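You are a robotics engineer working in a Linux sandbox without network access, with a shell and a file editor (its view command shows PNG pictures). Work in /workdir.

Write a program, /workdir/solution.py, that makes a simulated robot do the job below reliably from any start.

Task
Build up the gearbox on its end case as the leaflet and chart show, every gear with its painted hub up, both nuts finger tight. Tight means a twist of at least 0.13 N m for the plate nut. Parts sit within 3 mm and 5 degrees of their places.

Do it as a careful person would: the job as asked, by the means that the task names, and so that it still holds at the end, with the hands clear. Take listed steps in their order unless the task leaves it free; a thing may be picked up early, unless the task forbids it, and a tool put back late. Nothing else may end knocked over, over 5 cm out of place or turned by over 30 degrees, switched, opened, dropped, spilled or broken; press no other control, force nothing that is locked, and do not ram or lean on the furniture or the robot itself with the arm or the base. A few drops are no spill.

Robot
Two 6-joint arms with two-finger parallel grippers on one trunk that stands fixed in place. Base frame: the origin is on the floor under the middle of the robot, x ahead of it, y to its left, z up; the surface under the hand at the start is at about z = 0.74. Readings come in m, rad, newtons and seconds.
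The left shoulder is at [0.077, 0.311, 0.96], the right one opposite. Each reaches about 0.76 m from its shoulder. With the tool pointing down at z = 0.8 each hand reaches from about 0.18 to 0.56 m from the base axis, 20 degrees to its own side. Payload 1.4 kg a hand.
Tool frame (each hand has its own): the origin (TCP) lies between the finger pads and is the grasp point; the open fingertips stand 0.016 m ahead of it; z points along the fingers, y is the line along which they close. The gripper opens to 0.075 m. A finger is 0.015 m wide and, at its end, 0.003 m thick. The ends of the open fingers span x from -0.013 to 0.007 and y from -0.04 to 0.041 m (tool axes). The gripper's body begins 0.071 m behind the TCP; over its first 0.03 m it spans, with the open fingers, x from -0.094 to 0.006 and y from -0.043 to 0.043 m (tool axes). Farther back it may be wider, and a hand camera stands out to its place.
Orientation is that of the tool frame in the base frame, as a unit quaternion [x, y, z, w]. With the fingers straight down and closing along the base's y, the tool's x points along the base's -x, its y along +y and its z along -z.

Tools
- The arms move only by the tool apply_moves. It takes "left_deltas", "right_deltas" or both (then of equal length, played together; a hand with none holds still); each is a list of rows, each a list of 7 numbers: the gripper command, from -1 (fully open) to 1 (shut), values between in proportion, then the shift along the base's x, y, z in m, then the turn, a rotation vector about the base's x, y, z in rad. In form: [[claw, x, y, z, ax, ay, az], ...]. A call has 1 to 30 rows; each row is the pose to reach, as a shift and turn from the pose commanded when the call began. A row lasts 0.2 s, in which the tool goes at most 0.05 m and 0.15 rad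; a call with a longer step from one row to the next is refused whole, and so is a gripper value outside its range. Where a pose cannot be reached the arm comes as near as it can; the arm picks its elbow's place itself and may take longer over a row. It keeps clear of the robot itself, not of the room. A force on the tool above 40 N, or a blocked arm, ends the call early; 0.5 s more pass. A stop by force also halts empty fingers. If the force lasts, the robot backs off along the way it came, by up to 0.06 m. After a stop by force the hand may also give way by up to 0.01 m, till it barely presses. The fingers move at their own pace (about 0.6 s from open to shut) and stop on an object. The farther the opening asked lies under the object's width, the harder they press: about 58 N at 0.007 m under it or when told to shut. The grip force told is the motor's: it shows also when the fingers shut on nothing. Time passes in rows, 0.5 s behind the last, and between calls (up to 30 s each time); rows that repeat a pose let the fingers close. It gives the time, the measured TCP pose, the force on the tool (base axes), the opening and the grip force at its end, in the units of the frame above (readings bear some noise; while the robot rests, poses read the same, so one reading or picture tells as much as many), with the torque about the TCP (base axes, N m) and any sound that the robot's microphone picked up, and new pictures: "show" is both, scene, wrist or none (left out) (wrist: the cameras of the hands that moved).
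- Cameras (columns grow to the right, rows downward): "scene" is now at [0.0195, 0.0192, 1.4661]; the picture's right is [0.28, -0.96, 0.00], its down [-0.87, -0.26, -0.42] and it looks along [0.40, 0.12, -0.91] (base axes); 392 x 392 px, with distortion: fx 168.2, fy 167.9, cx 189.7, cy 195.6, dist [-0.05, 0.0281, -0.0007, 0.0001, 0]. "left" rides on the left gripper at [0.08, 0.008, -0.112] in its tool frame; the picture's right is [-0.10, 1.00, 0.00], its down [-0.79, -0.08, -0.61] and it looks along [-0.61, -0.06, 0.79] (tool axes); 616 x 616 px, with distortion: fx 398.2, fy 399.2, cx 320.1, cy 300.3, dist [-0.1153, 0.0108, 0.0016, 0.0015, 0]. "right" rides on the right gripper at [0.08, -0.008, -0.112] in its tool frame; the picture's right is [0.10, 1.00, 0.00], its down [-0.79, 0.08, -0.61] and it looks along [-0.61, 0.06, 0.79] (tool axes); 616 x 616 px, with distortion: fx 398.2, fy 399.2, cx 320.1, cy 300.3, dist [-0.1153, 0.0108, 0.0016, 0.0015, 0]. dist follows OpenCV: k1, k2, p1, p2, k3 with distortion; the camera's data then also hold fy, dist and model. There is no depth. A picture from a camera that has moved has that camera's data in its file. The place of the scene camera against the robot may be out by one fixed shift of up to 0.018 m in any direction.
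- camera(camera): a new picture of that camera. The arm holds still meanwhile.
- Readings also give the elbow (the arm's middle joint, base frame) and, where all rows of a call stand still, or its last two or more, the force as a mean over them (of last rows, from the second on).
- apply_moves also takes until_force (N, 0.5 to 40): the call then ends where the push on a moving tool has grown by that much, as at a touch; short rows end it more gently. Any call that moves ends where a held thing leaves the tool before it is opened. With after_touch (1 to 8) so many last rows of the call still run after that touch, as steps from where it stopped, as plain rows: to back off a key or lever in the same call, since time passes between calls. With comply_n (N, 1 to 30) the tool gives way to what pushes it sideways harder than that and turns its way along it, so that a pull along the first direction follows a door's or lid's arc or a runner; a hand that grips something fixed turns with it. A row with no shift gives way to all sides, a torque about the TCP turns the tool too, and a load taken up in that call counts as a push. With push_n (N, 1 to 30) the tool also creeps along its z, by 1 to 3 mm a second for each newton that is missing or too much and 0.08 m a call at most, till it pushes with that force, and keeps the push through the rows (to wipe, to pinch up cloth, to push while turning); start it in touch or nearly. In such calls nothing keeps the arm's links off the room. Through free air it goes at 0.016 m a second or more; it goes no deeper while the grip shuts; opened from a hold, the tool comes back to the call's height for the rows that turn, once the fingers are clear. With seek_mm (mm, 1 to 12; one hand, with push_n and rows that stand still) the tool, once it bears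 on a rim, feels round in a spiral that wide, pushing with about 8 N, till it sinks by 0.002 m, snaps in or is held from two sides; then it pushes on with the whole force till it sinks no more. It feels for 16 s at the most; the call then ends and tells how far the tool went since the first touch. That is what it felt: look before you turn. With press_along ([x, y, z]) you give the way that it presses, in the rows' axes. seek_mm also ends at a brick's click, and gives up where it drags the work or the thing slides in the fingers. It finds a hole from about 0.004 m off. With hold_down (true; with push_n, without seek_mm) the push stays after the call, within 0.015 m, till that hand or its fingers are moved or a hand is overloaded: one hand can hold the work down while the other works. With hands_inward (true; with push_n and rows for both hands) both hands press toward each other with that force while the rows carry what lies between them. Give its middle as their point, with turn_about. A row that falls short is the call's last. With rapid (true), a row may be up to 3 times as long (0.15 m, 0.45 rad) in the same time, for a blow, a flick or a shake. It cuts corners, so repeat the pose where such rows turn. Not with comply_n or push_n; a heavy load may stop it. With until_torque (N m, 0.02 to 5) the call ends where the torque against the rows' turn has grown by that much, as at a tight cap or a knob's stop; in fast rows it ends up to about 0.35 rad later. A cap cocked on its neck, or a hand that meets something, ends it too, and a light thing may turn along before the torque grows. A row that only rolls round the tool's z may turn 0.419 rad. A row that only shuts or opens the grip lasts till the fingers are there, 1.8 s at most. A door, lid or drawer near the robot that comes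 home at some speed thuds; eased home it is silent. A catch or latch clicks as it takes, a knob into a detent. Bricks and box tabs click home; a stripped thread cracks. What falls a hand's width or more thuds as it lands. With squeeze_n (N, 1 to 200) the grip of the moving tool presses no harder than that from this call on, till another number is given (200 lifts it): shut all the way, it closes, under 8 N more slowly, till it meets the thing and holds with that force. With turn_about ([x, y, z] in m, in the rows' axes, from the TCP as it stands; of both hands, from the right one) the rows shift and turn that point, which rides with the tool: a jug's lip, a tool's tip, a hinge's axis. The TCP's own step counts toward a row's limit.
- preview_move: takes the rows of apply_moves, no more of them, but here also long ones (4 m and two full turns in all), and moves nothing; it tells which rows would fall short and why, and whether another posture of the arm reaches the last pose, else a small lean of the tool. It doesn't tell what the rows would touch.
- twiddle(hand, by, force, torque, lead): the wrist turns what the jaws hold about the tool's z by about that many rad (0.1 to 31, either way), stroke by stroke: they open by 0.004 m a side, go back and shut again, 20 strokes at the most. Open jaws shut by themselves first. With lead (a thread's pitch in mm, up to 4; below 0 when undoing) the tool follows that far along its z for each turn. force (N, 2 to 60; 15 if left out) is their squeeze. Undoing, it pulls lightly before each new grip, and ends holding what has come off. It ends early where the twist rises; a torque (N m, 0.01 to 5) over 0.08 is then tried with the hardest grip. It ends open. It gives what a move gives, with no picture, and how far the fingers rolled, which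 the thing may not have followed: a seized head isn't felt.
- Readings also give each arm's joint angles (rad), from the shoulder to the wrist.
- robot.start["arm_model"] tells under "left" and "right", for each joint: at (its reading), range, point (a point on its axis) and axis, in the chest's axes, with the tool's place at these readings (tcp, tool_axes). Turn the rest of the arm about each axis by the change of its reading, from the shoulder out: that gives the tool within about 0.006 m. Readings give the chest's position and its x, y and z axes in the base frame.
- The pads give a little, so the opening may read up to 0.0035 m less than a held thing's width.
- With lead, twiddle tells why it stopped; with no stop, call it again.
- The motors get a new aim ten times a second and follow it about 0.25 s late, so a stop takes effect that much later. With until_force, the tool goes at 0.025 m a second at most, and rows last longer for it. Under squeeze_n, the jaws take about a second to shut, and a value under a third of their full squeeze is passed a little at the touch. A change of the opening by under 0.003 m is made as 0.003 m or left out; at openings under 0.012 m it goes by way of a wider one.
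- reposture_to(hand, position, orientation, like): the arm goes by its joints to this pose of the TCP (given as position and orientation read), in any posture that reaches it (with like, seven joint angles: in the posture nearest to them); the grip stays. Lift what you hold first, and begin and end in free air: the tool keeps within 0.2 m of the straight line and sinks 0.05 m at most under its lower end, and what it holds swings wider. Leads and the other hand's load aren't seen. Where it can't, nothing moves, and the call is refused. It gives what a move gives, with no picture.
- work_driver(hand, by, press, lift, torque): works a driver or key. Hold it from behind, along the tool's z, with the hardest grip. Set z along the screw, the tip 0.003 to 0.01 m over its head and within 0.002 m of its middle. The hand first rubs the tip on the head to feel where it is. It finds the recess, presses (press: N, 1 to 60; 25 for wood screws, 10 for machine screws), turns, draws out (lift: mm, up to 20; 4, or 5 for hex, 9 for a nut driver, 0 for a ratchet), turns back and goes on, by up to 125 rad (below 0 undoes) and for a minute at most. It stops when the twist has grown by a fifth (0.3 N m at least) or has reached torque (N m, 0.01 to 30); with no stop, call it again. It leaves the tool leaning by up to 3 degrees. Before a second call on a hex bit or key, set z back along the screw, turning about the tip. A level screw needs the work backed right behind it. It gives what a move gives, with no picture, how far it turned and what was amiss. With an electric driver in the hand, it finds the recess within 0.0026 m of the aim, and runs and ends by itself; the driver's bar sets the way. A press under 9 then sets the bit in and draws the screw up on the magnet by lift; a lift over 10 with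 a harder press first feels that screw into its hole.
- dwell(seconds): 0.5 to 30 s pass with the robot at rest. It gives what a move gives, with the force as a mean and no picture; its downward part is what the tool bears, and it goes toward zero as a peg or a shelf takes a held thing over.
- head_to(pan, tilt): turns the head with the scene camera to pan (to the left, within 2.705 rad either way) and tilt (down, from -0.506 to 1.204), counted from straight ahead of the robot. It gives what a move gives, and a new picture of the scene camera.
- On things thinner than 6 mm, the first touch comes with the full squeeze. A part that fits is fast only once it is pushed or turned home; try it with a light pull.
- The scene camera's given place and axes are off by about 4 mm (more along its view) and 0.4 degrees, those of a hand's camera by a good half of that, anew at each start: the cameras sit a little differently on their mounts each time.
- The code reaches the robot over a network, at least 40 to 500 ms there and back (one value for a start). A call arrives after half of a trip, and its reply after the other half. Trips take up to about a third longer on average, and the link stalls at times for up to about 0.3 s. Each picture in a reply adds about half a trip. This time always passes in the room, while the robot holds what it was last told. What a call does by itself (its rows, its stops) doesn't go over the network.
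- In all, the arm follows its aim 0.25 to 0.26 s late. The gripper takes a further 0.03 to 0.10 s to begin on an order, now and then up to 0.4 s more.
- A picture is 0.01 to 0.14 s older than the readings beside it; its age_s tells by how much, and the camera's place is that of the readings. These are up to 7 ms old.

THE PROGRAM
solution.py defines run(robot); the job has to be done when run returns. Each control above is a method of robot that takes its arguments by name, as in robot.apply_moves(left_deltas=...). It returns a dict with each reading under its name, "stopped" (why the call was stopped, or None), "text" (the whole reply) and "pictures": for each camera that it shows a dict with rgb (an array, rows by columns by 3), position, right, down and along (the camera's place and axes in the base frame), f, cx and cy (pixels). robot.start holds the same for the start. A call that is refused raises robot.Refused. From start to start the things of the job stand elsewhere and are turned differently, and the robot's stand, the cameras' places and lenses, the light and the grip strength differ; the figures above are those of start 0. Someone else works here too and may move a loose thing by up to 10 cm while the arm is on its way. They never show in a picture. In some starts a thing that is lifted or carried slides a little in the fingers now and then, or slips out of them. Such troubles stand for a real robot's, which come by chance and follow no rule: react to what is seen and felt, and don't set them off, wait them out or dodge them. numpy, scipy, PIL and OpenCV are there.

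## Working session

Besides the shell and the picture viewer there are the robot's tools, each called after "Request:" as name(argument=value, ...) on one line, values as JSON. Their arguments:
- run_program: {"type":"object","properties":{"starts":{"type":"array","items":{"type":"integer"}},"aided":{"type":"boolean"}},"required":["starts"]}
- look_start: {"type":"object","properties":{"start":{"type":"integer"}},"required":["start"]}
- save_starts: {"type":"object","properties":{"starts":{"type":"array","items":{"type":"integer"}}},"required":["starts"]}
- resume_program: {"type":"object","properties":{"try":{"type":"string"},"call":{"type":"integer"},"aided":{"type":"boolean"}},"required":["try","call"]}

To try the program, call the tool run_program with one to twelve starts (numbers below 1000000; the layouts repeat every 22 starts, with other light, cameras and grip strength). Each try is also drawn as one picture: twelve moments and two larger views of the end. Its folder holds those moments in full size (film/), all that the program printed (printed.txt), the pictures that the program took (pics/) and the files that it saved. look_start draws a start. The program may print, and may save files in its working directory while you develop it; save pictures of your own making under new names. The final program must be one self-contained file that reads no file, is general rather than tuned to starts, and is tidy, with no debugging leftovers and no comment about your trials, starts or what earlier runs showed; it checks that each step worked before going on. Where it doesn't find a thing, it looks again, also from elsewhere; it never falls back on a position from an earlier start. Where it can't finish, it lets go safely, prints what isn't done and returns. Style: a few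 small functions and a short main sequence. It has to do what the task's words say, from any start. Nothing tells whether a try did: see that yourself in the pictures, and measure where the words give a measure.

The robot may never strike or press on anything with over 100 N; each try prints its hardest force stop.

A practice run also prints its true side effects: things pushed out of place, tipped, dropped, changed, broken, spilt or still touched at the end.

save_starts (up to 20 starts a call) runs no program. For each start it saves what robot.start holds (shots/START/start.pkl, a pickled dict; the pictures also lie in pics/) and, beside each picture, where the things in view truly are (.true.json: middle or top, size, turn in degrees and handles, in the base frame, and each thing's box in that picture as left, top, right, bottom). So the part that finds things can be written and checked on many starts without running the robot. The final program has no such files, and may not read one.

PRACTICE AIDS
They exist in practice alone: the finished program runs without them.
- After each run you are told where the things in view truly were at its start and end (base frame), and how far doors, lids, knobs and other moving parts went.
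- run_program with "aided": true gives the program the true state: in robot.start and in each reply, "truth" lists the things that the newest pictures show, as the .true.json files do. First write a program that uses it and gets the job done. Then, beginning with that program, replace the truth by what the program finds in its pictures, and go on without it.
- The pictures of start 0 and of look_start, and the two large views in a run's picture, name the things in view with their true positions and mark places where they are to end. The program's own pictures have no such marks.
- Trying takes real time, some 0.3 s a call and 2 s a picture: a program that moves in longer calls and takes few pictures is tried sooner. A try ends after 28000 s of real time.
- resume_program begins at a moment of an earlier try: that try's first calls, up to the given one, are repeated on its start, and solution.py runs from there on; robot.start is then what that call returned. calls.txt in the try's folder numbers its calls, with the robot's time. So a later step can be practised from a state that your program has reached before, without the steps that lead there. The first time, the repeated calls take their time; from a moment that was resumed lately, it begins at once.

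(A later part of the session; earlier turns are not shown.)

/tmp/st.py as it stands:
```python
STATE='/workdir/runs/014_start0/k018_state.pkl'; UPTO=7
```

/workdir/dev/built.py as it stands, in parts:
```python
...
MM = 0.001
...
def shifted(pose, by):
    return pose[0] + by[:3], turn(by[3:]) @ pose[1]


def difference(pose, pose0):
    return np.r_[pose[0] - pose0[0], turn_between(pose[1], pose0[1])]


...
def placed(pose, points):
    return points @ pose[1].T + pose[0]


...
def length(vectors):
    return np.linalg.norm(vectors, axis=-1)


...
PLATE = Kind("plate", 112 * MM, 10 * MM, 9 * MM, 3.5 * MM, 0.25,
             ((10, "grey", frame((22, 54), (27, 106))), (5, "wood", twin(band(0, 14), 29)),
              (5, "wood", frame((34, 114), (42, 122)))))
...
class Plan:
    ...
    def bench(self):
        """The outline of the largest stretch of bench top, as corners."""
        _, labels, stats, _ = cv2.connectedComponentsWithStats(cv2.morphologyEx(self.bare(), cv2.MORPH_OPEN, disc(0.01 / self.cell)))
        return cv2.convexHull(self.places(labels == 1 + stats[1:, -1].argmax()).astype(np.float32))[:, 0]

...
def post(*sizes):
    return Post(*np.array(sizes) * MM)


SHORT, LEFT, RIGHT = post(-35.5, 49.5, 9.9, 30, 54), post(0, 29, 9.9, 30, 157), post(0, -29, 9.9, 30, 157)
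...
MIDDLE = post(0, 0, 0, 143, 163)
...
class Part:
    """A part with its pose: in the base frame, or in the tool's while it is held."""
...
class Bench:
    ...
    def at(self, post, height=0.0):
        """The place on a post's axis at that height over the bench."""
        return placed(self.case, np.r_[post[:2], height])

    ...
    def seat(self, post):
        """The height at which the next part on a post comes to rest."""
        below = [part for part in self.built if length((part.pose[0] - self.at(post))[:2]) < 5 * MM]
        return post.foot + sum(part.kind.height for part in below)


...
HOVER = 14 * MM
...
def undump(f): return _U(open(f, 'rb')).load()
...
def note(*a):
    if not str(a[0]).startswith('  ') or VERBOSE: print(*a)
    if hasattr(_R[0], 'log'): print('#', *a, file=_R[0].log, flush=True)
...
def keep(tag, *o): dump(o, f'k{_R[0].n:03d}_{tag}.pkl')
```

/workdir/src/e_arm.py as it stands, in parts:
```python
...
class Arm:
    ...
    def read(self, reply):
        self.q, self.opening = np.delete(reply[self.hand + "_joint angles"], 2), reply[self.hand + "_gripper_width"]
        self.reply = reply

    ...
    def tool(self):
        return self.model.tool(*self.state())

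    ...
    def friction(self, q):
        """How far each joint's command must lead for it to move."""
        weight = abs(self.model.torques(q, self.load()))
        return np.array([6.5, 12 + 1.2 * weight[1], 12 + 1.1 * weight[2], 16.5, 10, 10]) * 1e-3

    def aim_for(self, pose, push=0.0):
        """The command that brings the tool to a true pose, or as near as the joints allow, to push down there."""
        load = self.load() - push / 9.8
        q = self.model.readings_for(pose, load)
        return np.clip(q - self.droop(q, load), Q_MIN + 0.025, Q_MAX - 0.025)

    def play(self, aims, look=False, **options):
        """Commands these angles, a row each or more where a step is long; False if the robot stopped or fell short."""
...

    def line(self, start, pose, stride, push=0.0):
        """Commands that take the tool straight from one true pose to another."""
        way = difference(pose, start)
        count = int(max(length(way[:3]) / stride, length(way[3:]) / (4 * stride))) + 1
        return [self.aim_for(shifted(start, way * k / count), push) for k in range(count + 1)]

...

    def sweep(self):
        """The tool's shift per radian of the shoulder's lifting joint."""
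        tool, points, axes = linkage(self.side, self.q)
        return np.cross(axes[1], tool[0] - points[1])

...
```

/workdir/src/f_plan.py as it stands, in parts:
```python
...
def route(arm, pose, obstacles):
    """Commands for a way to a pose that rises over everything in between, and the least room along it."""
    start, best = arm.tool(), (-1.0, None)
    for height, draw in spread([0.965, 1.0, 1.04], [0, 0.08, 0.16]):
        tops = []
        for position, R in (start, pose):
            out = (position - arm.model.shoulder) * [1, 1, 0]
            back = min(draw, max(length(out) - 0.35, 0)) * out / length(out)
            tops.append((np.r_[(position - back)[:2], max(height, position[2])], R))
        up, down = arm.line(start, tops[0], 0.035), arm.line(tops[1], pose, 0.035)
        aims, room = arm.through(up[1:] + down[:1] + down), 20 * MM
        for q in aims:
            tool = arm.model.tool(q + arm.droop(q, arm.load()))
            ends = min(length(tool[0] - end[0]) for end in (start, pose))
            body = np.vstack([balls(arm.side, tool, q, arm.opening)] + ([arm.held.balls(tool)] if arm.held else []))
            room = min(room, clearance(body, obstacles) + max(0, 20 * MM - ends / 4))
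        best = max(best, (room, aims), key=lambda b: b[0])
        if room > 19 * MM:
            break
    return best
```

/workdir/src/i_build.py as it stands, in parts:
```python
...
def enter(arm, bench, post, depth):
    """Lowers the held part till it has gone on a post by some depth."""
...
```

```bash
cd /workdir; cat src/g_bench.py src/h_work.py src/i_build.py
```

```text
# ---------------------------------------------------------------- what lies where

STOCK = {PLATE: 1, WHITE: 1, YELLOW: 2, GREEN: 2, BLUE: 2, ORANGE: 1, RED: 1, BEARING: 2, HUB: 2, SLEEVE: 4, NUT: 2}
AREA = (0.12, -0.55), (0.9, 0.9)
REACH = cv2.convexHull(np.float32(np.vstack([arc(SHOULDER[0], y, 0, 0.76)[:, :2] for y in (SHOULDER[1], -SHOULDER[1])])))[:, 0]
# The robot's own trunk and the feet of its arms, with room to spare, as cylinders: x, y, radius, top over the bench.
TRUNK = [(0.13, y, 0.05, 0.14) for y in np.linspace(-0.41, 0.41, 28)] + [(0.06, y, 0.09, 0.27) for y in (0.3, -0.3)]
# Looks over the bench: x, y, z of the tool, heading and lean in degrees. The last one is the arm's resting place.
LOOKS = {"left": [(0.42, 0.54, 1.0, 15, 20), (0.36, 0.50, 0.98, 60, 5), (0.40, 0.40, 0.98, -45, 20), (0.44, 0.30, 1.0, 0, 22),
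                  (0.44, 0.12, 1.0, -25, 20), (0.36, 0.24, 0.98, -90, 8), (0.25, 0.20, 1.0, -5, 0), (0.25, 0.52, 1.0, 5, 3)],
         "right": [(0.43, -0.34, 1.0, -5, 20), (0.34, -0.28, 0.98, -55, 5), (0.40, -0.22, 0.98, 55, 20), (0.45, -0.12, 1.0, 0, 22),
                   (0.42, 0.02, 1.0, 25, 20), (0.35, -0.08, 0.98, 100, 8), (0.25, -0.06, 1.0, 10, 0), (0.25, -0.34, 1.0, 0, 3)]}


def look_pose(x, y, z, heading, lean):
    return np.array([x, y, z]), facing(np.radians(heading), np.radians(lean))


@dataclass(eq=False)
class Part:
    """A part with its pose: in the base frame, or in the tool's while it is held."""
    kind: Kind
    pose: tuple

    def cylinders(self):
        x, y, z = self.pose[0] - UP * BENCH
        if self.kind is PLATE:
            spots = placed(self.pose, spread([-18 * MM, 0, 18 * MM], np.linspace(-98, 98, 15) * MM, [0]))
            return [(x, y, 12 * MM, z + PLATE.height) for x, y, _ in spots]
        return [(x, y, self.kind.radius, z + 10 * MM), (x, y, min(self.kind.neck, 15 * MM), z + self.kind.height)]

    def hull(self):
        """Points round the part, in its own frame."""
        if self.kind is PLATE:
            return np.vstack([rectangle(28 * MM, 108 * MM, z, 12)[:, :3] for z in (0, PLATE.height)])
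        rings = (0, self.kind.radius), (10 * MM, self.kind.radius), (self.kind.height, self.kind.neck)
        return np.vstack([arc(0, 0, z, radius, count=16)[:, :3] for z, radius in rings])

    def measure(self, view, pose, moves, doubt):
        return measure(view, lambda eye: part_outline(self.kind, eye), pose, moves, doubt, self.kind in PAINTED)

    def balls(self, tool):
        points = placed(carried(tool, self.pose), self.hull())
        return np.c_[points, np.zeros(len(points))]


class Bench:
    """The map of the bench, the case, the loose parts and whatever else stands in the way."""

    def __init__(self, views):
        self.grains = calibrate(views)
        plan = Plan(views, *AREA, 3 * MM)
        self.outline = cv2.intersectConvexConvex(plan.bench(), REACH)[1][:, 0]
        score, position, yaw = plan.within(self.outline).find(CASE, 1, np.radians(np.arange(-14, 15, 2)))[0]
        if score < 0.25:
            raise Trouble("the end case was not found")
        self.case = fit_edges(views, case_outline, standing(position, yaw), [0.01, 0.01, 0, 0, 0, 0.05], (8, 5, 3, 2))[0]
        self.parts, self.built, self.duds = [], [], []
        for view in views:
            self.hide_case(view)
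        self.search(views)
        self.walls = self.find_walls(plan)

    def at(self, post, height=0.0):
        """The place on a post's axis at that height over the bench."""
        return placed(self.case, np.r_[post[:2], height])

    def hide_case(self, view):
        for post in (LEFT, RIGHT, *PILLARS, *STUDS):
            view.hide(placed(self.case, np.vstack([arc(*post[:2], z, post[2] + 2 * MM)[:, :3] for z in post[3:]])))

    def taken(self, but=None):
        return [c[:3] for part in self.parts if part is not but for c in part.cylinders()] + [c[:3] for c in self.case_cylinders()]

    def missing(self):
        """How many parts of each kind are unaccounted for."""
        return Counter(STOCK) - Counter(part.kind for part in self.parts + self.built)

    def forget(self, part):
        """Gives up a part that is not where it seemed to be."""
        self.parts.remove(part)
        self.duds.append(part)

    def search(self, views, least=0.2):
        """Adds the missing parts that these views show."""
        coarse, fine = Plan(views, *AREA, 3 * MM), Plan(views, *AREA, 1.25 * MM)
        for kind, count in self.missing().items():
            plan, yaws = (coarse, np.radians(np.arange(-90, 90, 3))) if kind is PLATE else (fine, (0.0,))
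            duds = [(*part.pose[0][:2], 12 * MM) for part in self.duds if part.kind is kind]
            for score, position, yaw in plan.within(self.outline, self.taken(), duds).find(kind, count, yaws):
                note('   found', kind.name, '%.2f' % score, position * 1e3)
                if score > least:
                    self.parts.append(Part(kind, standing(position, yaw)))

    def find_walls(self, plan):
        """Whatever stands at the back of the bench, as a row of cylinders on the first cells that hide its top."""
        wood, seen = plan.layer(5, "wood")
        hidden = ((wood < 0.3) & (seen > 0.5)).astype(np.uint8)
        for x, y, radius in self.taken():
            cv2.circle(hidden, plan.cells((x, y)).tolist(), int((radius + 15 * MM) / plan.cell), 0, -1)
        hidden = cv2.morphologyEx(hidden, cv2.MORPH_OPEN, disc(4))
        hidden[:plan.cells(self.case[0])[1] + 30] = 0
        feet = [plan.low + plan.cell * np.array([hidden[:, k].argmax(), k]) for k in range(0, plan.shape[1], 5) if hidden[:, k].any()]
        return [(x + 0.02 + back, y, 0.02, top) for x, y in feet for back, top in ((0, 0.05), (0.008, 0.12), (0.02, 0.27))]

    def case_cylinders(self):
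        rim = [(x, y, 9 * MM, 13 * MM) for x, y in rectangle(70 * MM, 120 * MM, 0, 16)[:, :2]]
        body = [(x, y, 40 * MM, 21 * MM) for x, y in spread([-0.02, 0.02], np.linspace(-0.075, 0.075, 5))]
        posts = [(x, y, radius, top) for x, y, radius, _, top in (SHORT, LEFT, RIGHT, *PILLARS, *STUDS)]
        return [(*self.at(np.array(c))[:2], *c[2:]) for c in rim + body + posts]

    def obstacles(self, but=None):
        parts = [c for part in self.parts + self.built if part is not but for c in part.cylinders()]
        return np.array(TRUNK + self.walls + self.case_cylinders() + parts)

    def free_places(self, kind):
        """Poses on the bench that leave room round such a part."""
        obstacles, spots = self.obstacles(), spread(np.arange(0.2, 0.6, 0.025), np.arange(-0.4, 0.6, 0.025))
        for spot, yaw in product(spots, np.radians(np.arange(0, 180, 22.5)) if kind is PLATE else [0.0]):
            own = np.array(Part(kind, standing(spot, yaw)).cylinders())
            room = cdist(own[:, :2], obstacles[:, :2]) - obstacles[:, 2] - own[:, 2:3]
            if room.min() > 20 * MM and all(cv2.pointPolygonTest(self.outline, c[:2], True) > c[2] + 0.03 for c in own):
                yield standing(spot, yaw)

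    def seat(self, post):
        """The height at which the next part on a post comes to rest."""
        below = [part for part in self.built if length((part.pose[0] - self.at(post))[:2]) < 5 * MM]
        return post.foot + sum(part.kind.height for part in below)


def survey(arms):
    """Each hand looks over its side of the bench, and comes to rest there."""
    views = []
    for arm in arms:
        arm.reposture(arm.aim_for(look_pose(*LOOKS[arm.hand][-1])))
    for arm in arms:
        for look in LOOKS[arm.hand]:
            aims = arm.between(arm.aim, arm.aim_for(look_pose(*look)))
            arm.play(aims + aims[-1:] * 2, look=True)
            views.append(arm.view)
    return views


# ---------------------------------------------------------------- taking parts and standing them down

HOVER = 14 * MM
STEPS = np.arange(-8, 8.1, 0.8) * MM
STROKE = np.radians(120)


def travel(arm, bench, pose, look=True):
    """Takes the hand over everything to a pose, and there a picture."""
    if arm.adrift:
        arm.glide(raised(arm.tool(), max(0.96 - arm.tool()[0][2], 0)), 0.035)
        arm.reposture(arm.aim)
    room, aims = route(arm, pose, bench.obstacles())
    if room < 19 * MM:
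        note('  room', room * 1e3)
    if room < 6 * MM:
        raise Trouble(f"the {arm.hand} arm has no free way")
    done = arm.play(aims + aims[-1:], look)
    check_grip(arm)
    if not done:
        raise Trouble(f"the {arm.hand} arm was stopped on its way")
    if look:
        orient(arm, bench)


def check_grip(arm):
    if arm.held and arm.opening < 2 * arm.held.kind.neck - 7 * MM:
        kind, arm.held = arm.held.kind, None
        raise Trouble(f"the {kind.name} slipped out")


def park(arms, bench, but=None):
    """Takes the arms to their resting places."""
    for arm in arms:
        rest = look_pose(*LOOKS[arm.hand][-1])
        if arm is not but:
            if length(arm.tool()[0] - rest[0]) > 0.04:
                travel(arm, bench, rest, look=False)
            arm.adrift = True


def orient(arm, bench):
    """Places the arm's newest picture on the map."""
    view, clear = arm.view, arm.view.clear.copy()
    bench.hide_case(view)
    if arm.held:
        view.hide(arm.held.balls(view.tool())[:, :3])
    before = view.tool()
    count = locate(view, bench.grains)
    view.clear = clear
    note('   loc', count, difference(view.tool(), before) * 1e3)


def loose_site(bench, part):
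    return Site(part.pose, bench.obstacles(part), 12 * MM, 2 if part.kind is PLATE else 0)


def post_site(bench, kind, post):
    seat = bench.seat(post)
    pose, rise = (bench.at(post, seat), bench.case[1]), post.top + HOVER - seat
    if kind is PLATE:
        return Site(pose, bench.obstacles(), 2 * MM, 2, rise, (10 * MM,))
    if kind is NUT:
        return Site(pose, bench.obstacles(), 16 * MM, 0, rise, swing=STROKE / 2)
    falls = np.arange(4 * MM, np.clip(post.top - seat - 10 * MM, 5 * MM, 55 * MM), 8 * MM)
    return Site(pose, bench.obstacles(), 10 * MM, 0, rise, tuple(falls))


def through_cost(bench, part, puts):
    """The cost of the best way to take a loose part and keep that hold for one of the grips `puts`, and its first grip."""
    site = loose_site(bench, part)
    ways = [(take.cost + put.cost, take) for put in puts for take in [best_grip(put.arm, part.kind, put.inner, site)]]
    return min(ways, key=lambda way: way[0], default=(np.inf, None))


def choose(arms, bench, kind, puts):
    """The handiest part of a kind and the grip to take it with; it may have to be stood down on its way."""
    loose = [part for part in bench.parts if part.kind is kind]
    ways = [(*through_cost(bench, part, puts), part) for part in loose]
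    if all(way[0] == np.inf for way in ways):
        ways = [(take.cost, take, part) for part in loose for take in grips(arms, kind, loose_site(bench, part))]
    if not ways or not puts:
        raise Trouble(f"no {kind.name} can be brought to its place")
    return min(ways, key=lambda way: way[0])[1:]


def inspect(arm, bench, part, grip):
    """Measures a loose part from close by; gives the grip that fits it as it lies."""
    turns = {NUT: np.radians(np.arange(-30, 30, 6)), PLATE: np.radians(np.arange(-3, 3.1, 1))}.get(part.kind, [0])
    travel(arm, bench, raised(holding(grip.inner, part.pose[0], grip.yaw), 40 * MM))
    keep('see', arm.view, part)
    pose, share = part.measure(arm.view, part.pose, spread(STEPS, STEPS, [0], [0], [0], turns),
                               [2 * MM, 2 * MM, 0.4 * MM, 0, 0, 0.05])
    note('   see %.2f' % share, difference(pose, part.pose) * 1e3)
    if share < 0.4:
        bench.forget(part)
        raise Trouble(f"the {part.kind.name} is not where it was")
    change, part.pose = difference(pose, part.pose), pose
    return grip._replace(yaw=grip.yaw + change[5]) if part.kind is PLATE else grip


def pick(bench, part, grip):
    """Takes a loose part, after a close look at it."""
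    arm, kind = grip.arm, part.kind
    arm.gap = 2 * kind.neck + 12 * MM
    grip = inspect(arm, bench, part, grip)
    low = holding(grip.inner, part.pose[0], grip.yaw)
    arm.glide(raised(low, 17 * MM), 10 * MM)
    arm.poise(low, 12 * MM, 2 * MM)
    arm.lower(low[0][2], 0 if kind.floor and kind not in PAINTED else 1)
    arm.grip(0)
    bench.parts.remove(part)
    off = difference(arm.tool(), low)
    note('   down', off * 1e3, 'width %.1f' % (arm.opening * 1e3), arm.reply[arm.hand + '_force'])
    if abs(arm.opening - 2 * kind.neck + 1.0 * MM) > 3 * MM or off[2] > 4 * MM:
        raise Trouble(f"the {kind.name} was not gripped well")
    yaw = grip.yaw
    if kind is NUT:
        yaw += (bearing_of(part.pose[1][:, 0]) - yaw + np.pi / 6) % (np.pi / 3) - np.pi / 6
    position, R = carried(inverted(arm.tool()), (part.pose[0], rot_z(yaw)))
    arm.held = Part(kind, (position * [1, 0, 1], R))


def stand_down(arm, bench, puts):
    """Stands the held part on a free place from which one of the grips `puts` can fetch it."""
    kind, ways = arm.held.kind, []
    for pose in sorted(bench.free_places(kind), key=lambda pose: length(pose[0] - [0.38, puts[0].arm.side * 0.15, BENCH]))[:60]:
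        leave = best_grip(arm, kind, arm.held.pose, loose_site(bench, Part(kind, pose)))
        if leave.cost < np.inf and len(ways) < 8:
            ways.append((leave.cost + through_cost(bench, Part(kind, pose), puts[:4])[0], leave, pose))
    if not ways:
        raise Trouble(f"there is no place for the {kind.name}")
    _, leave, pose = min(ways, key=lambda way: way[0])
    low = holding(leave.inner, pose[0], leave.yaw)
    note('   stand', pose[0] * 1e3, np.degrees(leave.yaw))
    travel(arm, bench, raised(low, 25 * MM), look=False)
    arm.settle(low, 12 * MM)
    arm.lower(low[0][2], 0.5)
    position, R = carried(arm.tool(), arm.held.pose)
    bench.parts.append(Part(kind, standing(position, bearing_of(R[:, 0]))))
    arm.held = None
    arm.grip(2 * kind.neck + 12 * MM)
    arm.glide(raised(low, 30 * MM))


def look_again(arms, bench, near):
    """Looks for what is missing: first round a place, then all over the bench."""
    sights = sorted(zip(bench.grains, [(arm, look) for arm in arms for look in LOOKS[arm.hand]]),
                    key=lambda sight: length(sight[0].view.pose[0] - near) + 1 - sight[0].view.sees(near[None])[0])
    views = []
    for batch, least in ((sights[:2], 0.4), (sights[2:5], 0.3), (sights[5:], 0.2)):
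        if not bench.missing():
            return
        for _, (arm, look) in sorted(batch, key=lambda sight: sight[1][0].side):
            park(arms, bench, but=arm)
            arm.gap = FULL_OPENING
            travel(arm, bench, look_pose(*look))
            bench.hide_case(arm.view)
            views.append(arm.view)
        keep('look', views, bench)
        bench.search(views, least)


# ---------------------------------------------------------------- putting parts in their places

def check_hold(arm):
    """Measures in the newest picture how the part now lies in the fingers."""
    check_grip(arm)
    view, tool = arm.view, arm.view.tool()
    slips = spread(STEPS, [0], STEPS, [0], np.linspace(-0.4, 0.4, 17), [0]) @ block_diag(tool[1], tool[1]).T
    pose, share = arm.held.measure(view, carried(tool, arm.held.pose), slips, [1.2 * MM] * 3 + [0.02] * 3)
    inner = carried(inverted(tool), pose)
    note('   held %.2f' % share, difference(inner, arm.held.pose) * 1e3)
    if share > 0.45:
        arm.held.pose = inner
    view.hide(arm.held.balls(tool)[:, :3])


def check_case(view, bench):
    """The case's pose as this picture has it."""
    shifts = spread(STEPS * 0.75, STEPS * 0.75, STEPS[2::4] * 0.75, [0], [0], [0]) @ block_diag(view.pose[1], np.eye(3)).T
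    case, share = measure(view, lambda eye: case_outline(eye, bench.seat(RIGHT)), bench.case, shifts, [1.5 * MM] * 3 + [0.002] * 3)
    note('   case %.2f' % share, difference(case, bench.case) * 1e3)
    return case if share > 0.3 else bench.case


def hover(arm, bench, post):
    """Holds the part upright over a post and measures both; gives the tool's pose for each height of the part there."""
    kind = arm.held.kind
    site = post_site(bench, kind, post)
    for _ in range(4):
        grip = best_grip(arm, kind, arm.held.pose, site)
        if grip.cost == np.inf:
            break
        yaw = grip.yaw + site.swing
        over = holding(grip.inner, bench.at(post, post.top + HOVER), yaw)
        if arm.adrift or length(difference(over, arm.tool()) * [1, 1, 0.3, 0.1, 0.1, 0.1]) > 0.02:
            travel(arm, bench, over, look=False)
        arm.settle(over, look=True)
        keep('over', arm.view, arm.held, bench.case, bench.seat(LEFT))
        check_hold(arm)
        if length(difference(arm.held.pose, grip.inner)[3:]) < 0.08:
            case, inner = check_case(arm.view, bench), arm.held.pose
            return grip, case, lambda height, by=0.0: holding(inner, placed(case, [post.x, post.y, height]), yaw + by)
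    raise Trouble(f"the {kind.name} cannot be brought to its place in this hold")


def enter(arm, bench, post, depth):
    """Lowers the held part till it has gone on a post by some depth."""
    for _ in range(5):
        grip, case, pose_at = hover(arm, bench, post)
        top = pose_at(post.top)
        if arm.poise(top, 9 * MM, 1.2 * MM):
            arm.lower(top[0][2] - 7 * MM, 1.5)
            off = difference(arm.tool(), top)
            note('   on', off * 1e3, arm.reply[arm.hand + '_force'])
            check_grip(arm)
            if off[2] < -depth and length(off[:2]) < 5 * MM:
                return grip, case, pose_at
        arm.glide(pose_at(post.top + HOVER), 8 * MM)
    raise Trouble(f"the {arm.held.kind.name} did not go on")


def thread(arm, bench, post):
    """Puts the held part on a shaft, takes it as far down as the hand can follow, and lets it go."""
    kind, seat = arm.held.kind, bench.seat(post)
    grip, case, pose_at = enter(arm, bench, post, 3.5 * MM)
    arm.glide(pose_at(seat + grip.fall), 6 * MM, push=0.5)
    note('   low', difference(arm.tool(), pose_at(seat + grip.fall)) * 1e3, arm.reply[arm.hand + '_force'])
    arm.held = None
    arm.grip(2 * kind.neck + 10 * MM, look=True)
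    part = Part(kind, (placed(case, [post.x, post.y, seat]), case[1]))
    keep('after', arm.view, [part], case)
    arm.view.hide(placed(case, np.vstack([arc(post.x, post.y, z, post.radius)[:, :3] for z in (seat + kind.height, post.top + 0.01)])))
    pose, share = part.measure(arm.view, part.pose, spread([0], [0], np.arange(-10, 60, 0.5) * MM, *[[0]] * 3), [1 * MM] * 3 + [0] * 3)
    note('   seat %.2f' % share, (pose[0] - part.pose[0]) * 1e3)
    bench.built.append(Part(kind, (bench.at(post, seat), bench.case[1])))
    arm.glide(pose_at(post.top + HOVER), 20 * MM)


def fit(arms, bench, kind, post, mount):
    """Fetches a part and mounts it; after a mishap it is stood down or looked for, and fetched anew."""
    puts = grips(arms, kind, post_site(bench, kind, post))
    for _ in range(8):
        take, part = choose(arms, bench, kind, puts)
        arm = take.arm
        note('  >', kind.name, arm.hand, 'cost %.1f' % take.cost, np.degrees([np.arccos(-take.inner[1][2, 2]), take.yaw]))
        try:
            park(arms, bench, but=arm)
            pick(bench, part, take)
            return mount(arm, bench, post)
        except Trouble as trouble:
            note(trouble)
        if arm.held:
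            stand_down(arm, bench, puts)
        else:
            arm.grip(2 * kind.neck + 12 * MM)
            look_again(arms, bench, np.r_[arm.tool()[0][:2], BENCH])
    raise Trouble(f"the {kind.name} could not be fitted")


STACK = [(YELLOW, SHORT), (RED, RIGHT), (WHITE, LEFT), (HUB, RIGHT), (SLEEVE, LEFT), (ORANGE, RIGHT), (YELLOW, LEFT),
         (SLEEVE, RIGHT), (SLEEVE, LEFT), (BLUE, RIGHT), (GREEN, LEFT), (HUB, RIGHT), (SLEEVE, LEFT), (GREEN, RIGHT),
         (BLUE, LEFT), (BEARING, RIGHT), (BEARING, LEFT)]
ORDER = [(kind, post, thread) for kind, post in STACK] + [(PLATE, MIDDLE, None)] + [(NUT, stud, None) for stud in STUDS]
```

```bash
cd /workdir; cat dev/hook.py dev/e6.py dev/mk.sh dev/rs.sh dev/lg.sh dev/ov.py; cat dev/t23.py; cat dev/lib.py; sed -n 20,36p src/d_find.py
```

```text
# ======== development harness
import pickle, os, time, sys, io, traceback
np.set_printoptions(precision=1, suppress=True, linewidth=200)
class _P(pickle.Pickler):
    def persistent_id(s, o):
        if o is _R[0]: return ('robot',)
        if isinstance(o, type) and globals().get(o.__name__) is o and o.__module__ == __name__: return ('cls', o.__name__)
        if isinstance(o, Kind): return ('kind', o.name)
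        if o is _G[0]: return ('grains', _G[1])
class _U(pickle.Unpickler):
    def persistent_load(s, p):
        if p[0] == 'robot': return _R[0]
        if p[0] == 'grains':
            if _G[1] != p[1]:
                _G[1] = p[1]; _G[0] = [Grain(v, 1.2e-3) for v in undump(p[1])]
            return _G[0]
        if p[0] == 'cls': return globals()[p[1]]
        return next(k for k in globals().values() if isinstance(k, Kind) and k.name == p[1])
_R = [object()]; _G = [object(), None]
def keep_map(bench):
    f = os.path.abspath('map.pkl'); dump([g.view for g in bench.grains], f); _G[:] = bench.grains, f
def dump(o, f):
    with open(f, 'wb') as h: _P(h).dump(o)
def undump(f): return _U(open(f, 'rb')).load()
class Spy:
    def __init__(s, robot): s.r = robot; s.start = robot.start; s.Refused = robot.Refused; s.n = 0; s.log = open('log.txt', 'a'); s.truth = None; s.t = robot.start['t']
    def __getattr__(s, name):
        def call(**k):
            o = getattr(s.r, name)(**k); s.n += 1; s.t = o.get('t', s.t)
            extra = [l for l in o['text'].split('\n') if not l.startswith(('left_', 'right_', 'chest', 'head', 't:')) and 'joints allow' not in l]
            print(s.n, o.get('t'), name, {a: (len(b) if isinstance(b, list) and 'deltas' in a else b) for a, b in k.items()}, o.get('stopped'), extra, file=s.log, flush=True)
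            if o.get('stopped') or extra: print('  !', s.n, o.get('stopped'), str(extra)[:300])
            if o.get('truth'): s.truth = o['truth']
            return o
        return call
def note(*a):
    if not str(a[0]).startswith('  ') or VERBOSE: print(*a)
    if hasattr(_R[0], 'log'): print('#', *a, file=_R[0].log, flush=True)
VERBOSE = False; DROOP = False
def keep(tag, *o): dump(o, f'k{_R[0].n:03d}_{tag}.pkl')
def build(arms,bench,upto):
    try:
        for kind,post,mount in ORDER[len(bench.built):upto]:
            keep('state',arms,bench)
            fit(arms,bench,kind,post,mount)
    except Trouble as e: note('TROUBLE',e)
    except Exception: note(traceback.format_exc())
    keep('state',arms,bench)
    print('built',len(bench.built),'t',_R[0].t)
def run(robot):
    robot=_R[0]=Spy(robot)
    if 'STATE' in globals(): arms,bench=undump(STATE)
    else:
        arms=[Arm(robot,h) for h in('left','right')]
        bench=Bench(survey(arms)); keep_map(bench)
    build(arms,bench,globals().get('UPTO',17))
#!/bin/bash
# mk.sh experiment.py
cd /workdir; cat src/*.py dev/hook.py "$@" > solution.py; python -c "import ast;ast.parse(open('solution.py').read())"
#!/bin/bash
# rs.sh state.pkl upto [experiment]
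cd /workdir; echo "STATE='/workdir/$1'; UPTO=$2" > /tmp/st.py; dev/mk.sh /tmp/st.py ${3:-dev/e6.py}
#!/bin/bash
# lg.sh run : notes only
grep -v "None \[\]$" /workdir/runs/$1/log.txt | grep -v "#    found" | sed 's/\] [a-zA-Z ]* \[[-0-9., e]*\]$/]/' | cut -c1-${2:-170}
import sys; sys.path.insert(0,'/workdir/dev')
from lib import *
def crop(view,centre,sets,half=70,sc=4,label='',gamma=.7):
    c=np.clip(view.project(centre[None])[0].astype(int),half,616-half); x0,y0=c-half
    im=cv2.resize(view.rgb[y0:y0+2*half,x0:x0+2*half],None,fx=sc,fy=sc,interpolation=cv2.INTER_CUBIC)
    im=np.ascontiguousarray((255*(im[...,::-1]/255.)**gamma).astype(np.uint8))
    for pts,col in sets:
        for p in view.project(pts): cv2.circle(im,tuple(np.rint((p-(x0,y0)+.5)*sc-.5).astype(int).tolist()),1,col,-1)
    im=np.ascontiguousarray(im[::-1,::-1]); cv2.putText(im,label,(3,14),0,.5,(0,0,255),1); return im
def sheet(ims,cols,out='/workdir/pics/m.png'):
    ims=list(ims)
    while len(ims)%cols: ims.append(ims[0]*0)
    cv2.imwrite(out,np.vstack([np.hstack(ims[i:i+cols]) for i in range(0,len(ims),cols)]))
def outl(view,kind,pose): return placed(pose,part_outline(kind,placed(inverted(pose),view.pose[0]))[:,:3])
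def caseo(view,case): return placed(case,case_outline(placed(inverted(case),view.pose[0]))[:,:3])
def show(f,**k):
    o=undump(f); v=o[0]; lab=f.split('/')[-2][4:]+f.split('/')[-1][:-4]
    if '_see' in f or '_grip' in f: return crop(v,o[1].pose[0]+UP*.01,[(outl(v,o[1].kind,o[1].pose),(255,0,255))],label=lab,**k)
    if '_over' in f:
        P=carried(v.tool(),o[1].pose); return crop(v,P[0],[(outl(v,o[1].kind,P),(255,0,255)),(caseo(v,o[2]),(0,255,0))],label=lab,**k)
    if '_after' in f: return crop(v,o[1][-1].pose[0]+UP*.01,[(outl(v,o[1][-1].kind,o[1][-1].pose),(255,0,255)),(caseo(v,o[2]),(0,255,0))],label=lab,**k)
if __name__=='__main__':
    cols,half,sc=map(int,sys.argv[1:4])
    sheet([show(f,half=half,sc=sc) for f in sys.argv[4:]],cols)
import sys; sys.path.insert(0,'/workdir/dev')
from lib import *
for r in sys.argv[1:]:
    arms,bench=undump(glob.glob(r+'/k018_state.pkl')[0]); bench.built=[]
    if int(r.split('/')[-1][:3])<=19:
        for p in bench.parts:
            if p.kind is PLATE: p.pose=p.pose[0],p.pose[1]@rot_z(np.pi/2)
    t=time.time(); out=[]
    for kind,post,_ in ORDER:
        puts=grips(arms,kind,post_site(bench,kind,post))
        try:
            take,part=choose(arms,bench,kind,puts)
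            put=best_grip(take.arm,kind,take.inner,post_site(bench,kind,post))
            l=np.degrees(np.arccos(-take.inner[1][2,2]))
            if take.cost>2.2 or put.cost>2.2 or kind in(PLATE,NUT) or l>44: out.append('%s %s%.0f take %.1f@%.0f put %.1f@%.0f f%.0f'%(kind.name[:6],take.arm.hand[0],l,take.cost,np.degrees(take.yaw),put.cost,np.degrees(put.yaw),put.fall*1e3))
        except Trouble as e:
            out.append('!!! %s %d'%(e,len(puts))); part=[p for p in bench.parts if p.kind is kind][0]
        bench.parts.remove(part); bench.built.append(Part(kind,(bench.at(post,bench.seat(post)),bench.case[1])))
    print(r[-7:],'%.0fs'%(time.time()-t),(bench.case[0][:2]*1e3).round(),' | '.join(out))
import glob,sys,os,pickle,time
_src=''.join(open(f).read() for f in sorted(glob.glob('/workdir/src/*.py'))+['/workdir/dev/hook.py'])
open('/workdir/dev/built.py','w').write(_src)
sys.path.insert(0,'/workdir/dev')
from built import *
np.set_printoptions(precision=2,suppress=True,linewidth=200)
def nominal(h,s=0):
    st=pickle.load(open(f'/workdir/shots/{s}/start.pkl','rb')); p=st['pictures'][h]
    tool=(np.array(st[h+'_position']),Rotation.from_quat(st[h+'_orientation']).as_matrix())
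    return carried(inverted(tool),(np.array(p['position']),Rotation.from_matrix(np.array([p['right'],p['down'],p['along']]).T).as_matrix()))
def oldviews(run):
    L=[e for e in pickle.load(open(run+'/log.pkl','rb')) if e['h'] in e['pics']]
    M={h:Model(sd,nominal(h)) for h,sd in(('left',1),('right',-1))}; V=[]
    for e in L:
        h=e['h']; q=np.delete(e['o'][h+'_joint angles'],2)
        v=View(e['pics'][h],M[h],q,np.clip((q-e['qc'])/.008,-1,1),0,e['o'][h+'_gripper_width']); v.truth=e.get('truth'); v.h=h; V.append(v)
    return M,V
    height: float
    neck: float
    floor: float
    mass: float
    looks: tuple


def gear(paint, teeth):
    neck, floor, face = (15, 10, (10, "grey", band(17, teeth - 2))) if teeth > 20 else (teeth, 0, (5, "grey", band(14, 18)))
    return Kind(paint + " gear", (teeth + 1) * MM, 20 * MM, neck * MM, floor * MM, teeth ** 2 * 2.9e-4,
                ((20, paint, band(12.4, 14.8)), (20, "dark", band(0, 8)), (5, "wood", band(teeth + 7, teeth + 13)), face))


WHITE, YELLOW, GREEN, BLUE, ORANGE, RED = (gear(paint, teeth) for paint, teeth in (
    ("white", 18), ("yellow", 23), ("green", 27), ("blue", 31), ("orange", 35), ("red", 40)))
PAINTED = YELLOW, GREEN, BLUE, ORANGE, RED
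SLEEVE = Kind("sleeve", 14 * MM, 10 * MM, 14 * MM, 0, 0.02,
```

View /workdir/start0/pics/000_scene.png

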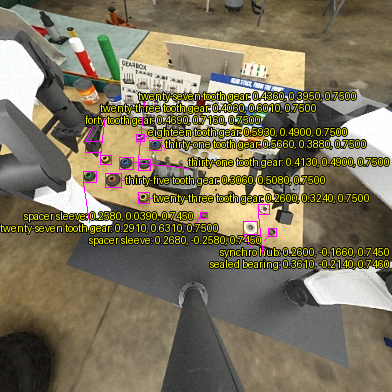

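```bash
cd /workdir; ls runs; ls runs/020_start11 | head -50; ls shots | head -30; ls pics | head -80
```

```text
002_start1
003_start0
004_start0
005_start0
006_start0
007_start0
008_start1
008_start13
008_start19
008_start8
009_start0
009_start1
009_start13
009_start8
010_start0
010_start8
011_start0
011_start8
012_start1
012_start8
013_start1
013_start8
014_start0
014_start8
015_start8
016_start8
017_start8
018_start0
019_start1
019_start10
019_start2
019_start3
019_start4
019_start5
019_start6
019_start7
019_start9
020_start11
020_start12
020_start13
020_start14
020_start15
020_start16
020_start17
020_start18
020_start19
021_start19
calls.txt
film
film.png
k018_state.pkl
k019_see.pkl
k032_see.pkl
k042_see.pkl
k048_over.pkl
k052_after.pkl
k053_state.pkl
k054_see.pkl
k060_over.pkl
k064_after.pkl
k065_state.pkl
k066_see.pkl
k073_look.pkl
k074_see.pkl
k080_over.pkl
k084_after.pkl
k085_state.pkl
k086_see.pkl
k092_over.pkl
k096_after.pkl
k097_state.pkl
k098_see.pkl
k104_over.pkl
k110_after.pkl
k111_state.pkl
k112_see.pkl
k118_over.pkl
k122_after.pkl
k123_state.pkl
k124_see.pkl
k130_over.pkl
k134_after.pkl
k135_state.pkl
k139_see.pkl
k145_over.pkl
k151_after.pkl
k152_state.pkl
k153_see.pkl
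k159_over.pkl
k164_after.pkl
k165_state.pkl
k169_see.pkl
k175_over.pkl
k180_after.pkl
k181_state.pkl
k182_see.pkl
k188_over.pkl
0
1
10
11
12
13
14
15
16
17
18
19
2
3
4
5
6
7
8
9
m.png
m2.png
s0.png
scenes0.png
scenes1.png
t.png
top.png
```

```bash
cd /workdir; ls runs/020_start11/film runs/020_start11/pics | head -40; ls dev; ls shots/3 shots/3/pics; cat > /tmp/chart.py <<'E'
import sys; sys.path.insert(0,'/workdir/dev')
from lib import *
ims=[]
for r in ['020_start11','020_start14','019_start3','020_start17']:
    V=undump(f'/workdir/runs/{r}/map.pkl') if os.path.exists(f'/workdir/runs/{r}/map.pkl') else None
    print(r,V and len(V))
    if V: ims+= [np.ascontiguousarray(V[k].rgb[:420][::-1,::-1,::-1]) for k in (3,4)]
cv2.imwrite('/workdir/pics/m.png',np.vstack([np.hstack(ims[i:i+2]) for i in range(0,len(ims),2)]))
E
python /tmp/chart.py
```

```text
runs/020_start11/film:
00_0s.png
01_27s.png
02_81s.png
03_112s.png
04_144s.png
05_220s.png
06_277s.png
07_390s.png
08_488s.png
09_605s.png
10_835s.png
11_894s.png

runs/020_start11/pics:
000_left.json
000_left.png
000_right.json
000_right.png
000_scene.json
000_scene.png
003_left.json
003_left.png
004_left.json
004_left.png
006_left.json
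006_left.png
007_left.json
007_left.png
009_left.json
009_left.png
010_left.json
010_left.png
012_left.json
012_left.png
013_left.json
013_left.png
015_right.json
015_right.png
016_right.json
ba.py
built.py
e10.py
e11.py
e12.py
e13.py
e2.py
e3.py
e4.py
e5.py
e6.py
e7.py
e8.py
e9.py
edge.py
fitm.py
geo.py
harness.py
hook.py
kin.py
lay.py
lg.sh
lib.py
masks.pkl
mk.sh
mont.py
ov.py
rs.sh
sfm.py
st
t1.py
t10.py
t11.py
t12.py
t13.py
t14.py
t15.py
t16.py
t17.py
t18.py
t19.py
t2.py
t20.py
t21.py
t22.py
t23.py
t24.py
t25.py
t26.py
t3.py
t4.py
t5.py
t6.py
t7.py
t8.py
t9.py
top.py
shots/3:
pics
start.pkl

shots/3/pics:
000_left.json
000_left.png
000_left.true.json
000_right.json
000_right.png
000_right.true.json
000_scene.json
000_scene.png
000_scene.true.json
020_start11 16
020_start14 16
019_start3 16
020_start17 16
```

View /workdir/runs/020_start11/film.png

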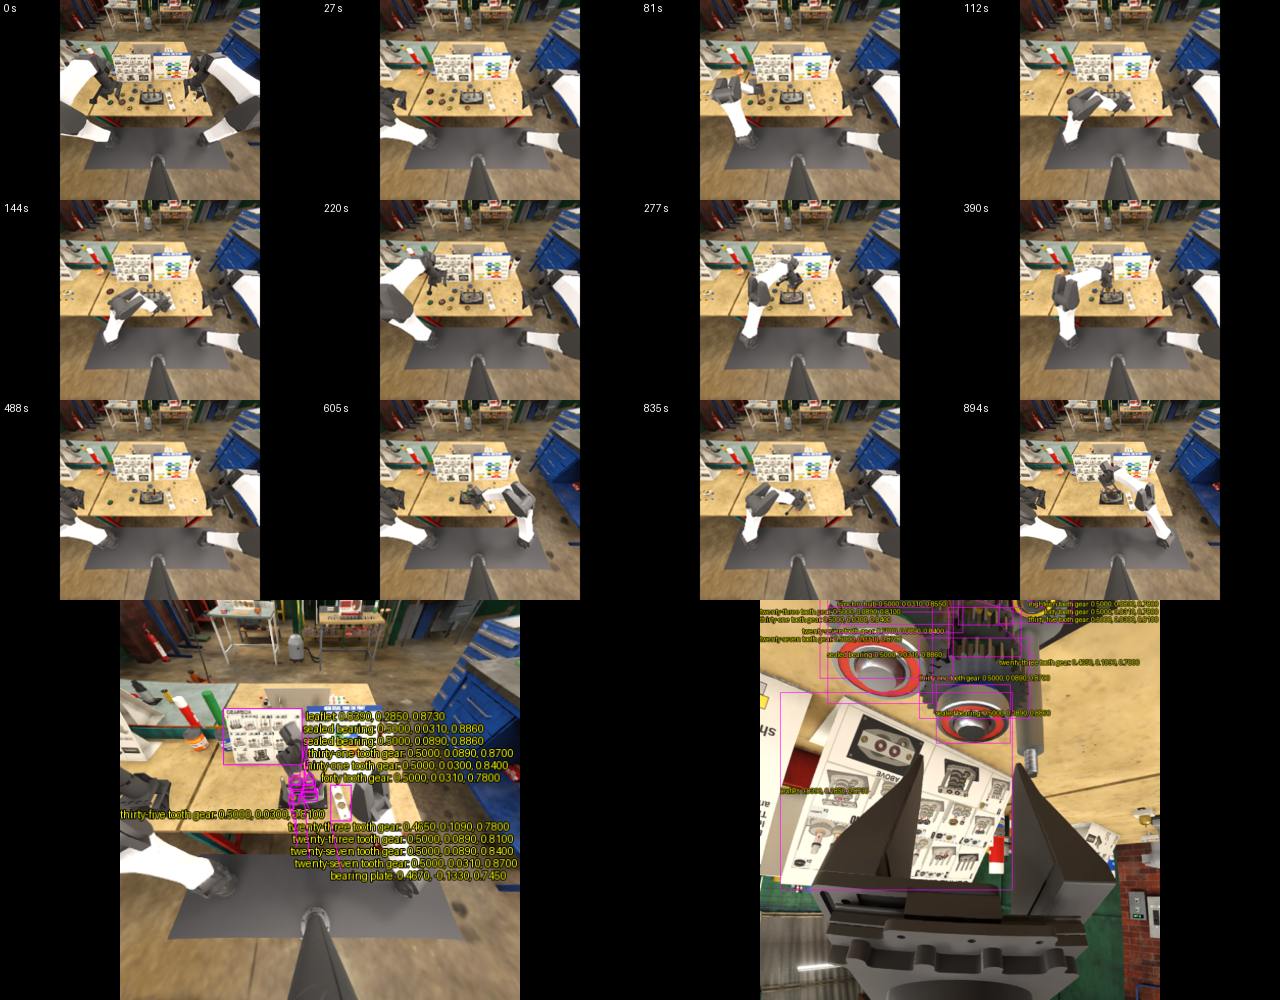

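View /workdir/pics/m.png

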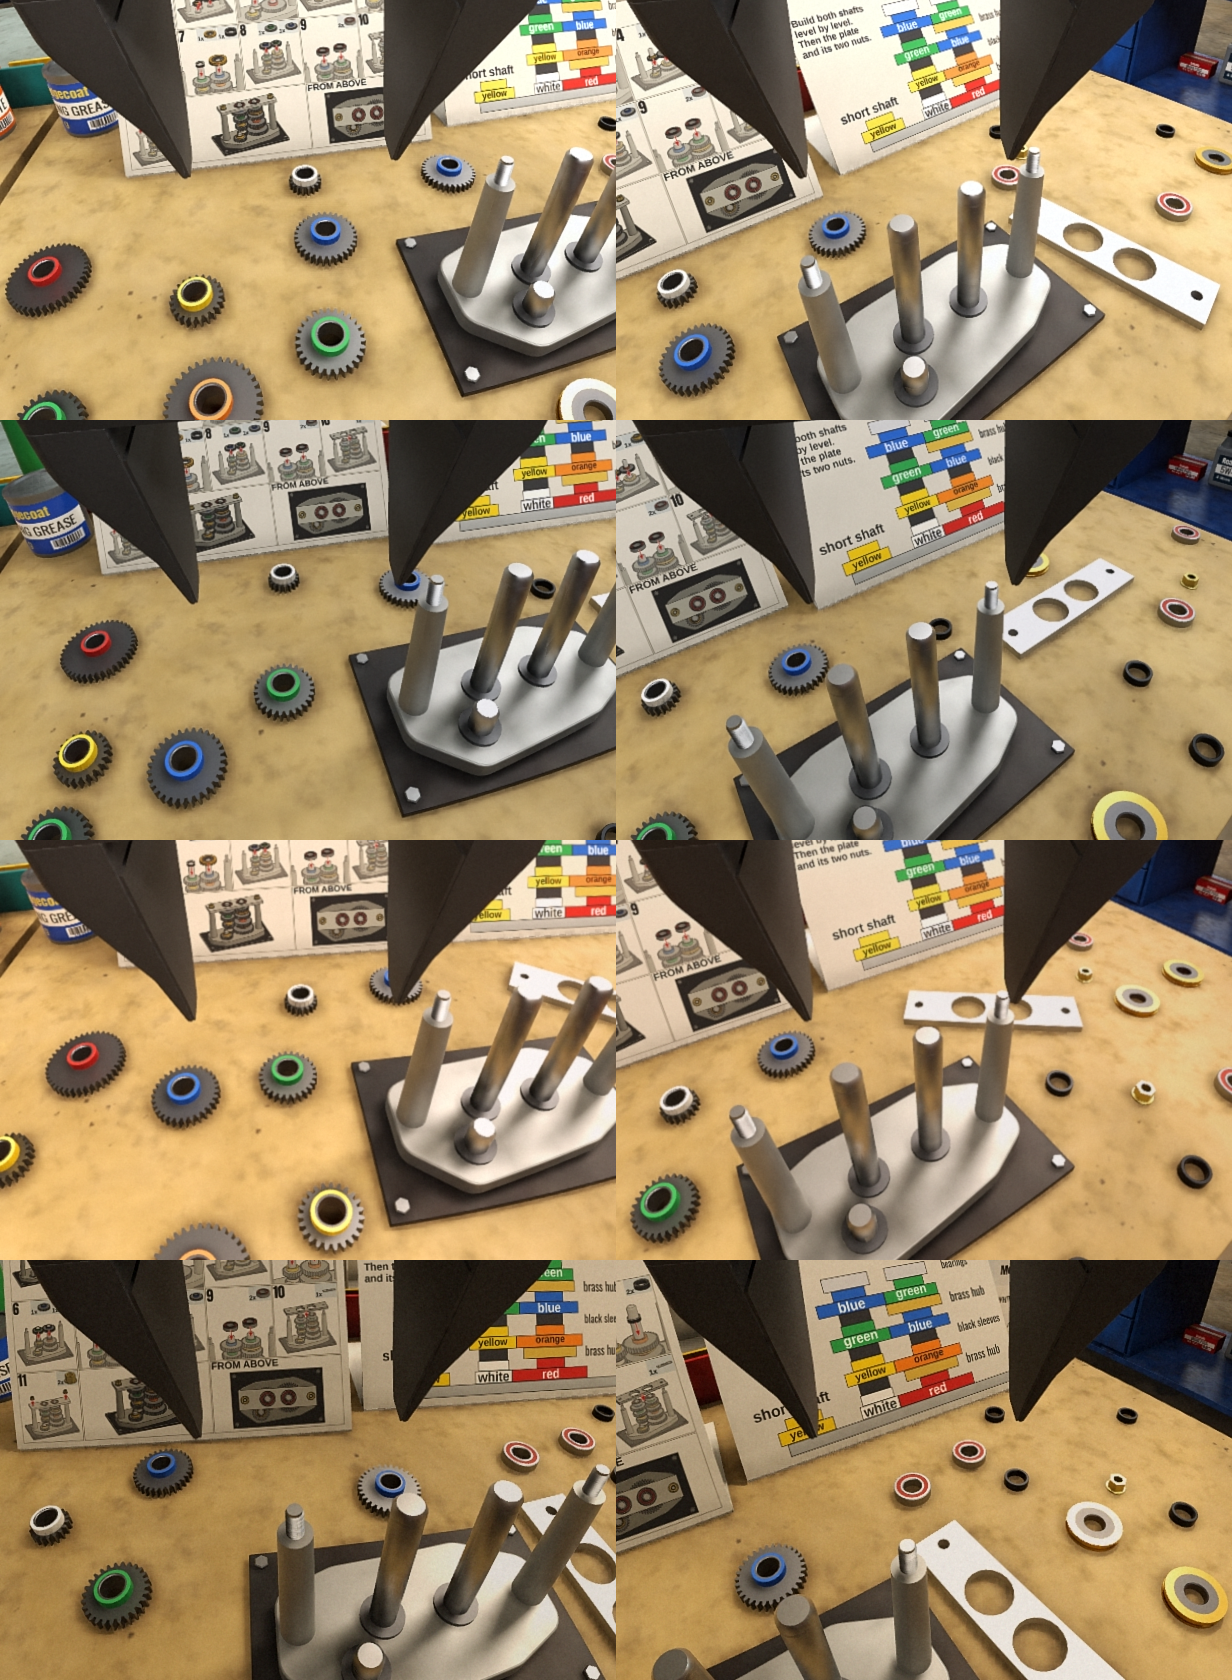

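```bash
cd /workdir; python - <<'E'
import re
p='src/e_arm.py'; s=open(p).read()
old=s[s.index("    def line(self"):s.index("    def sweep(self")]
new='''    def line(self, start, pose, stride):
        """Poses on the straight way from one to another."""
        way = difference(pose, start)
        count = int(max(length(way[:3]) / stride, length(way[3:]) / (4 * stride))) + 1
        return [shifted(start, way * k / count) for k in range(count + 1)]

    def follow(self, poses, push=0.0, **options):
        """Goes along true poses; each joint's command leads by its friction."""
        aims = np.array([self.aim_for(pose, push) for pose in poses])
        steps = np.diff(aims, axis=0)
        ways = np.clip(8 * steps / (abs(steps).max() + 1e-6), -1, 1)
        aims = [q + self.friction(q) * way for q, way in zip(aims[1:], ways)]
        return self.play(aims + aims[-1:], **options)

    def glide(self, pose, stride=15 * MM, **options):
        return self.follow(self.line(self.tool(), pose, stride), **options)

'''
s=s.replace(old,new); open(p,'w').write(s)
p='src/f_plan.py'; s=open(p).read()
s=s.replace("up, down = arm.line(start, tops[0], 0.035), arm.line(tops[1], pose, 0.035)","up, down = ([arm.aim_for(p) for p in arm.line(*leg, 0.035)] for leg in ((start, tops[0]), (tops[1], pose)))")
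open(p,'w').write(s)
p='src/i_build.py'; s=open(p).read()
s=s.replace('''def fit(arms''','''def cap(arm, bench, post):
    """Puts the held plate over the studs and the bearings."""
    grip, case, pose_at = enter(arm, bench, post, 3.5 * MM)
    arm.glide(pose_at(post.foot + 5 * MM), 3 * MM, push=2, look=True)
    note('   low', difference(arm.tool(), pose_at(post.foot)) * 1e3, arm.reply[arm.hand + '_force'])
    keep('over', arm.view, arm.held, case, bench.seat(LEFT))
    arm.glide(arm.tool())
    arm.held = None
    arm.grip(2 * PLATE.neck + 6 * MM)
    arm.glide(pose_at(post.top + HOVER), 5 * MM, look=True)
    keep('after', arm.view, [Part(PLATE, (placed(case, [0, 0, post.foot]), case[1]))], case)
    bench.built.append(Part(PLATE, (bench.at(post, post.foot), bench.case[1])))


def fit(arms''').replace("(PLATE, MIDDLE, None)","(PLATE, MIDDLE, cap)")
open(p,'w').write(s)
p='dev/e6.py'; s=open(p).read()
s=s.replace("if 'STATE' in globals(): arms,bench=undump(STATE)","if 'STATE' in globals():\n        arms,bench=undump(STATE); bench.__dict__.setdefault('duds',[])")
open(p,'w').write(s)
p='dev/t23.py'; s=open(p).read()
s=s.replace("arms,bench=undump(glob.glob(r+'/k018_state.pkl')[0]); bench.built=[]","arms,bench=undump(f'/workdir/dev/st/{r}.pkl'); bench.built=[]")
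s=re.sub(r"    if int\(r.split.*?\n    t=time","    t=time",s,flags=re.S)
open(p,'w').write(s)
E
dev/rs.sh runs/020_start14/k310_state.pkl 18; time python dev/t23.py 11 14; tail -3 runs/020_start14/calls.txt; tail -3 runs/020_start11/calls.txt
```

```text
11 32s [508.  65.] yellow l44 take 0.8@11 put 1.8@-32 f12 | sleeve r44 take 1.0@3 put 1.4@11 f12 | sleeve r48 take 1.0@8 put 1.4@26 f12 | blue g l44 take 0.9@-34 put 0.9@-25 f4 | plate l35 take 1.0@-78 put 1.4@0 f10 | nut r20 take 0.5@-28 put inf@0 f0 | nut r35 take 0.6@10 put 1.8@31 f0
14 26s [505. 123.] yellow l48 take 0.9@25 put 1.6@-18 f12 | white  l44 take 0.9@8 put 1.9@-11 f52 | sleeve r44 take 0.8@20 put 1.4@60 f20 | bearin r44 take 0.8@8 put 1.0@45 f4 | plate r51 take 1.1@0 put 2.4@1 f10 | nut l35 take 0.6@-64 put 1.6@-11 f0 | !!! no nut can be brought to its place 12
308 768.0 s apply_moves
309 769.4 s apply_moves
310 770.7 s apply_moves
319 890.1 s apply_moves
320 891.8 s apply_moves
321 893.6 s apply_moves
real	0m58.583s
user	0m54.490s
sys	0m4.225s
```

```bash
cd /workdir; grep -n "STATE=" solution.py; grep -n "def cap\|def follow" solution.py
```

```text
1509:STATE='/workdir/runs/020_start14/k310_state.pkl'; UPTO=18
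868:    def follow(self, poses, push=0.0, **options):
1426:def cap(arm, bench, post):
```

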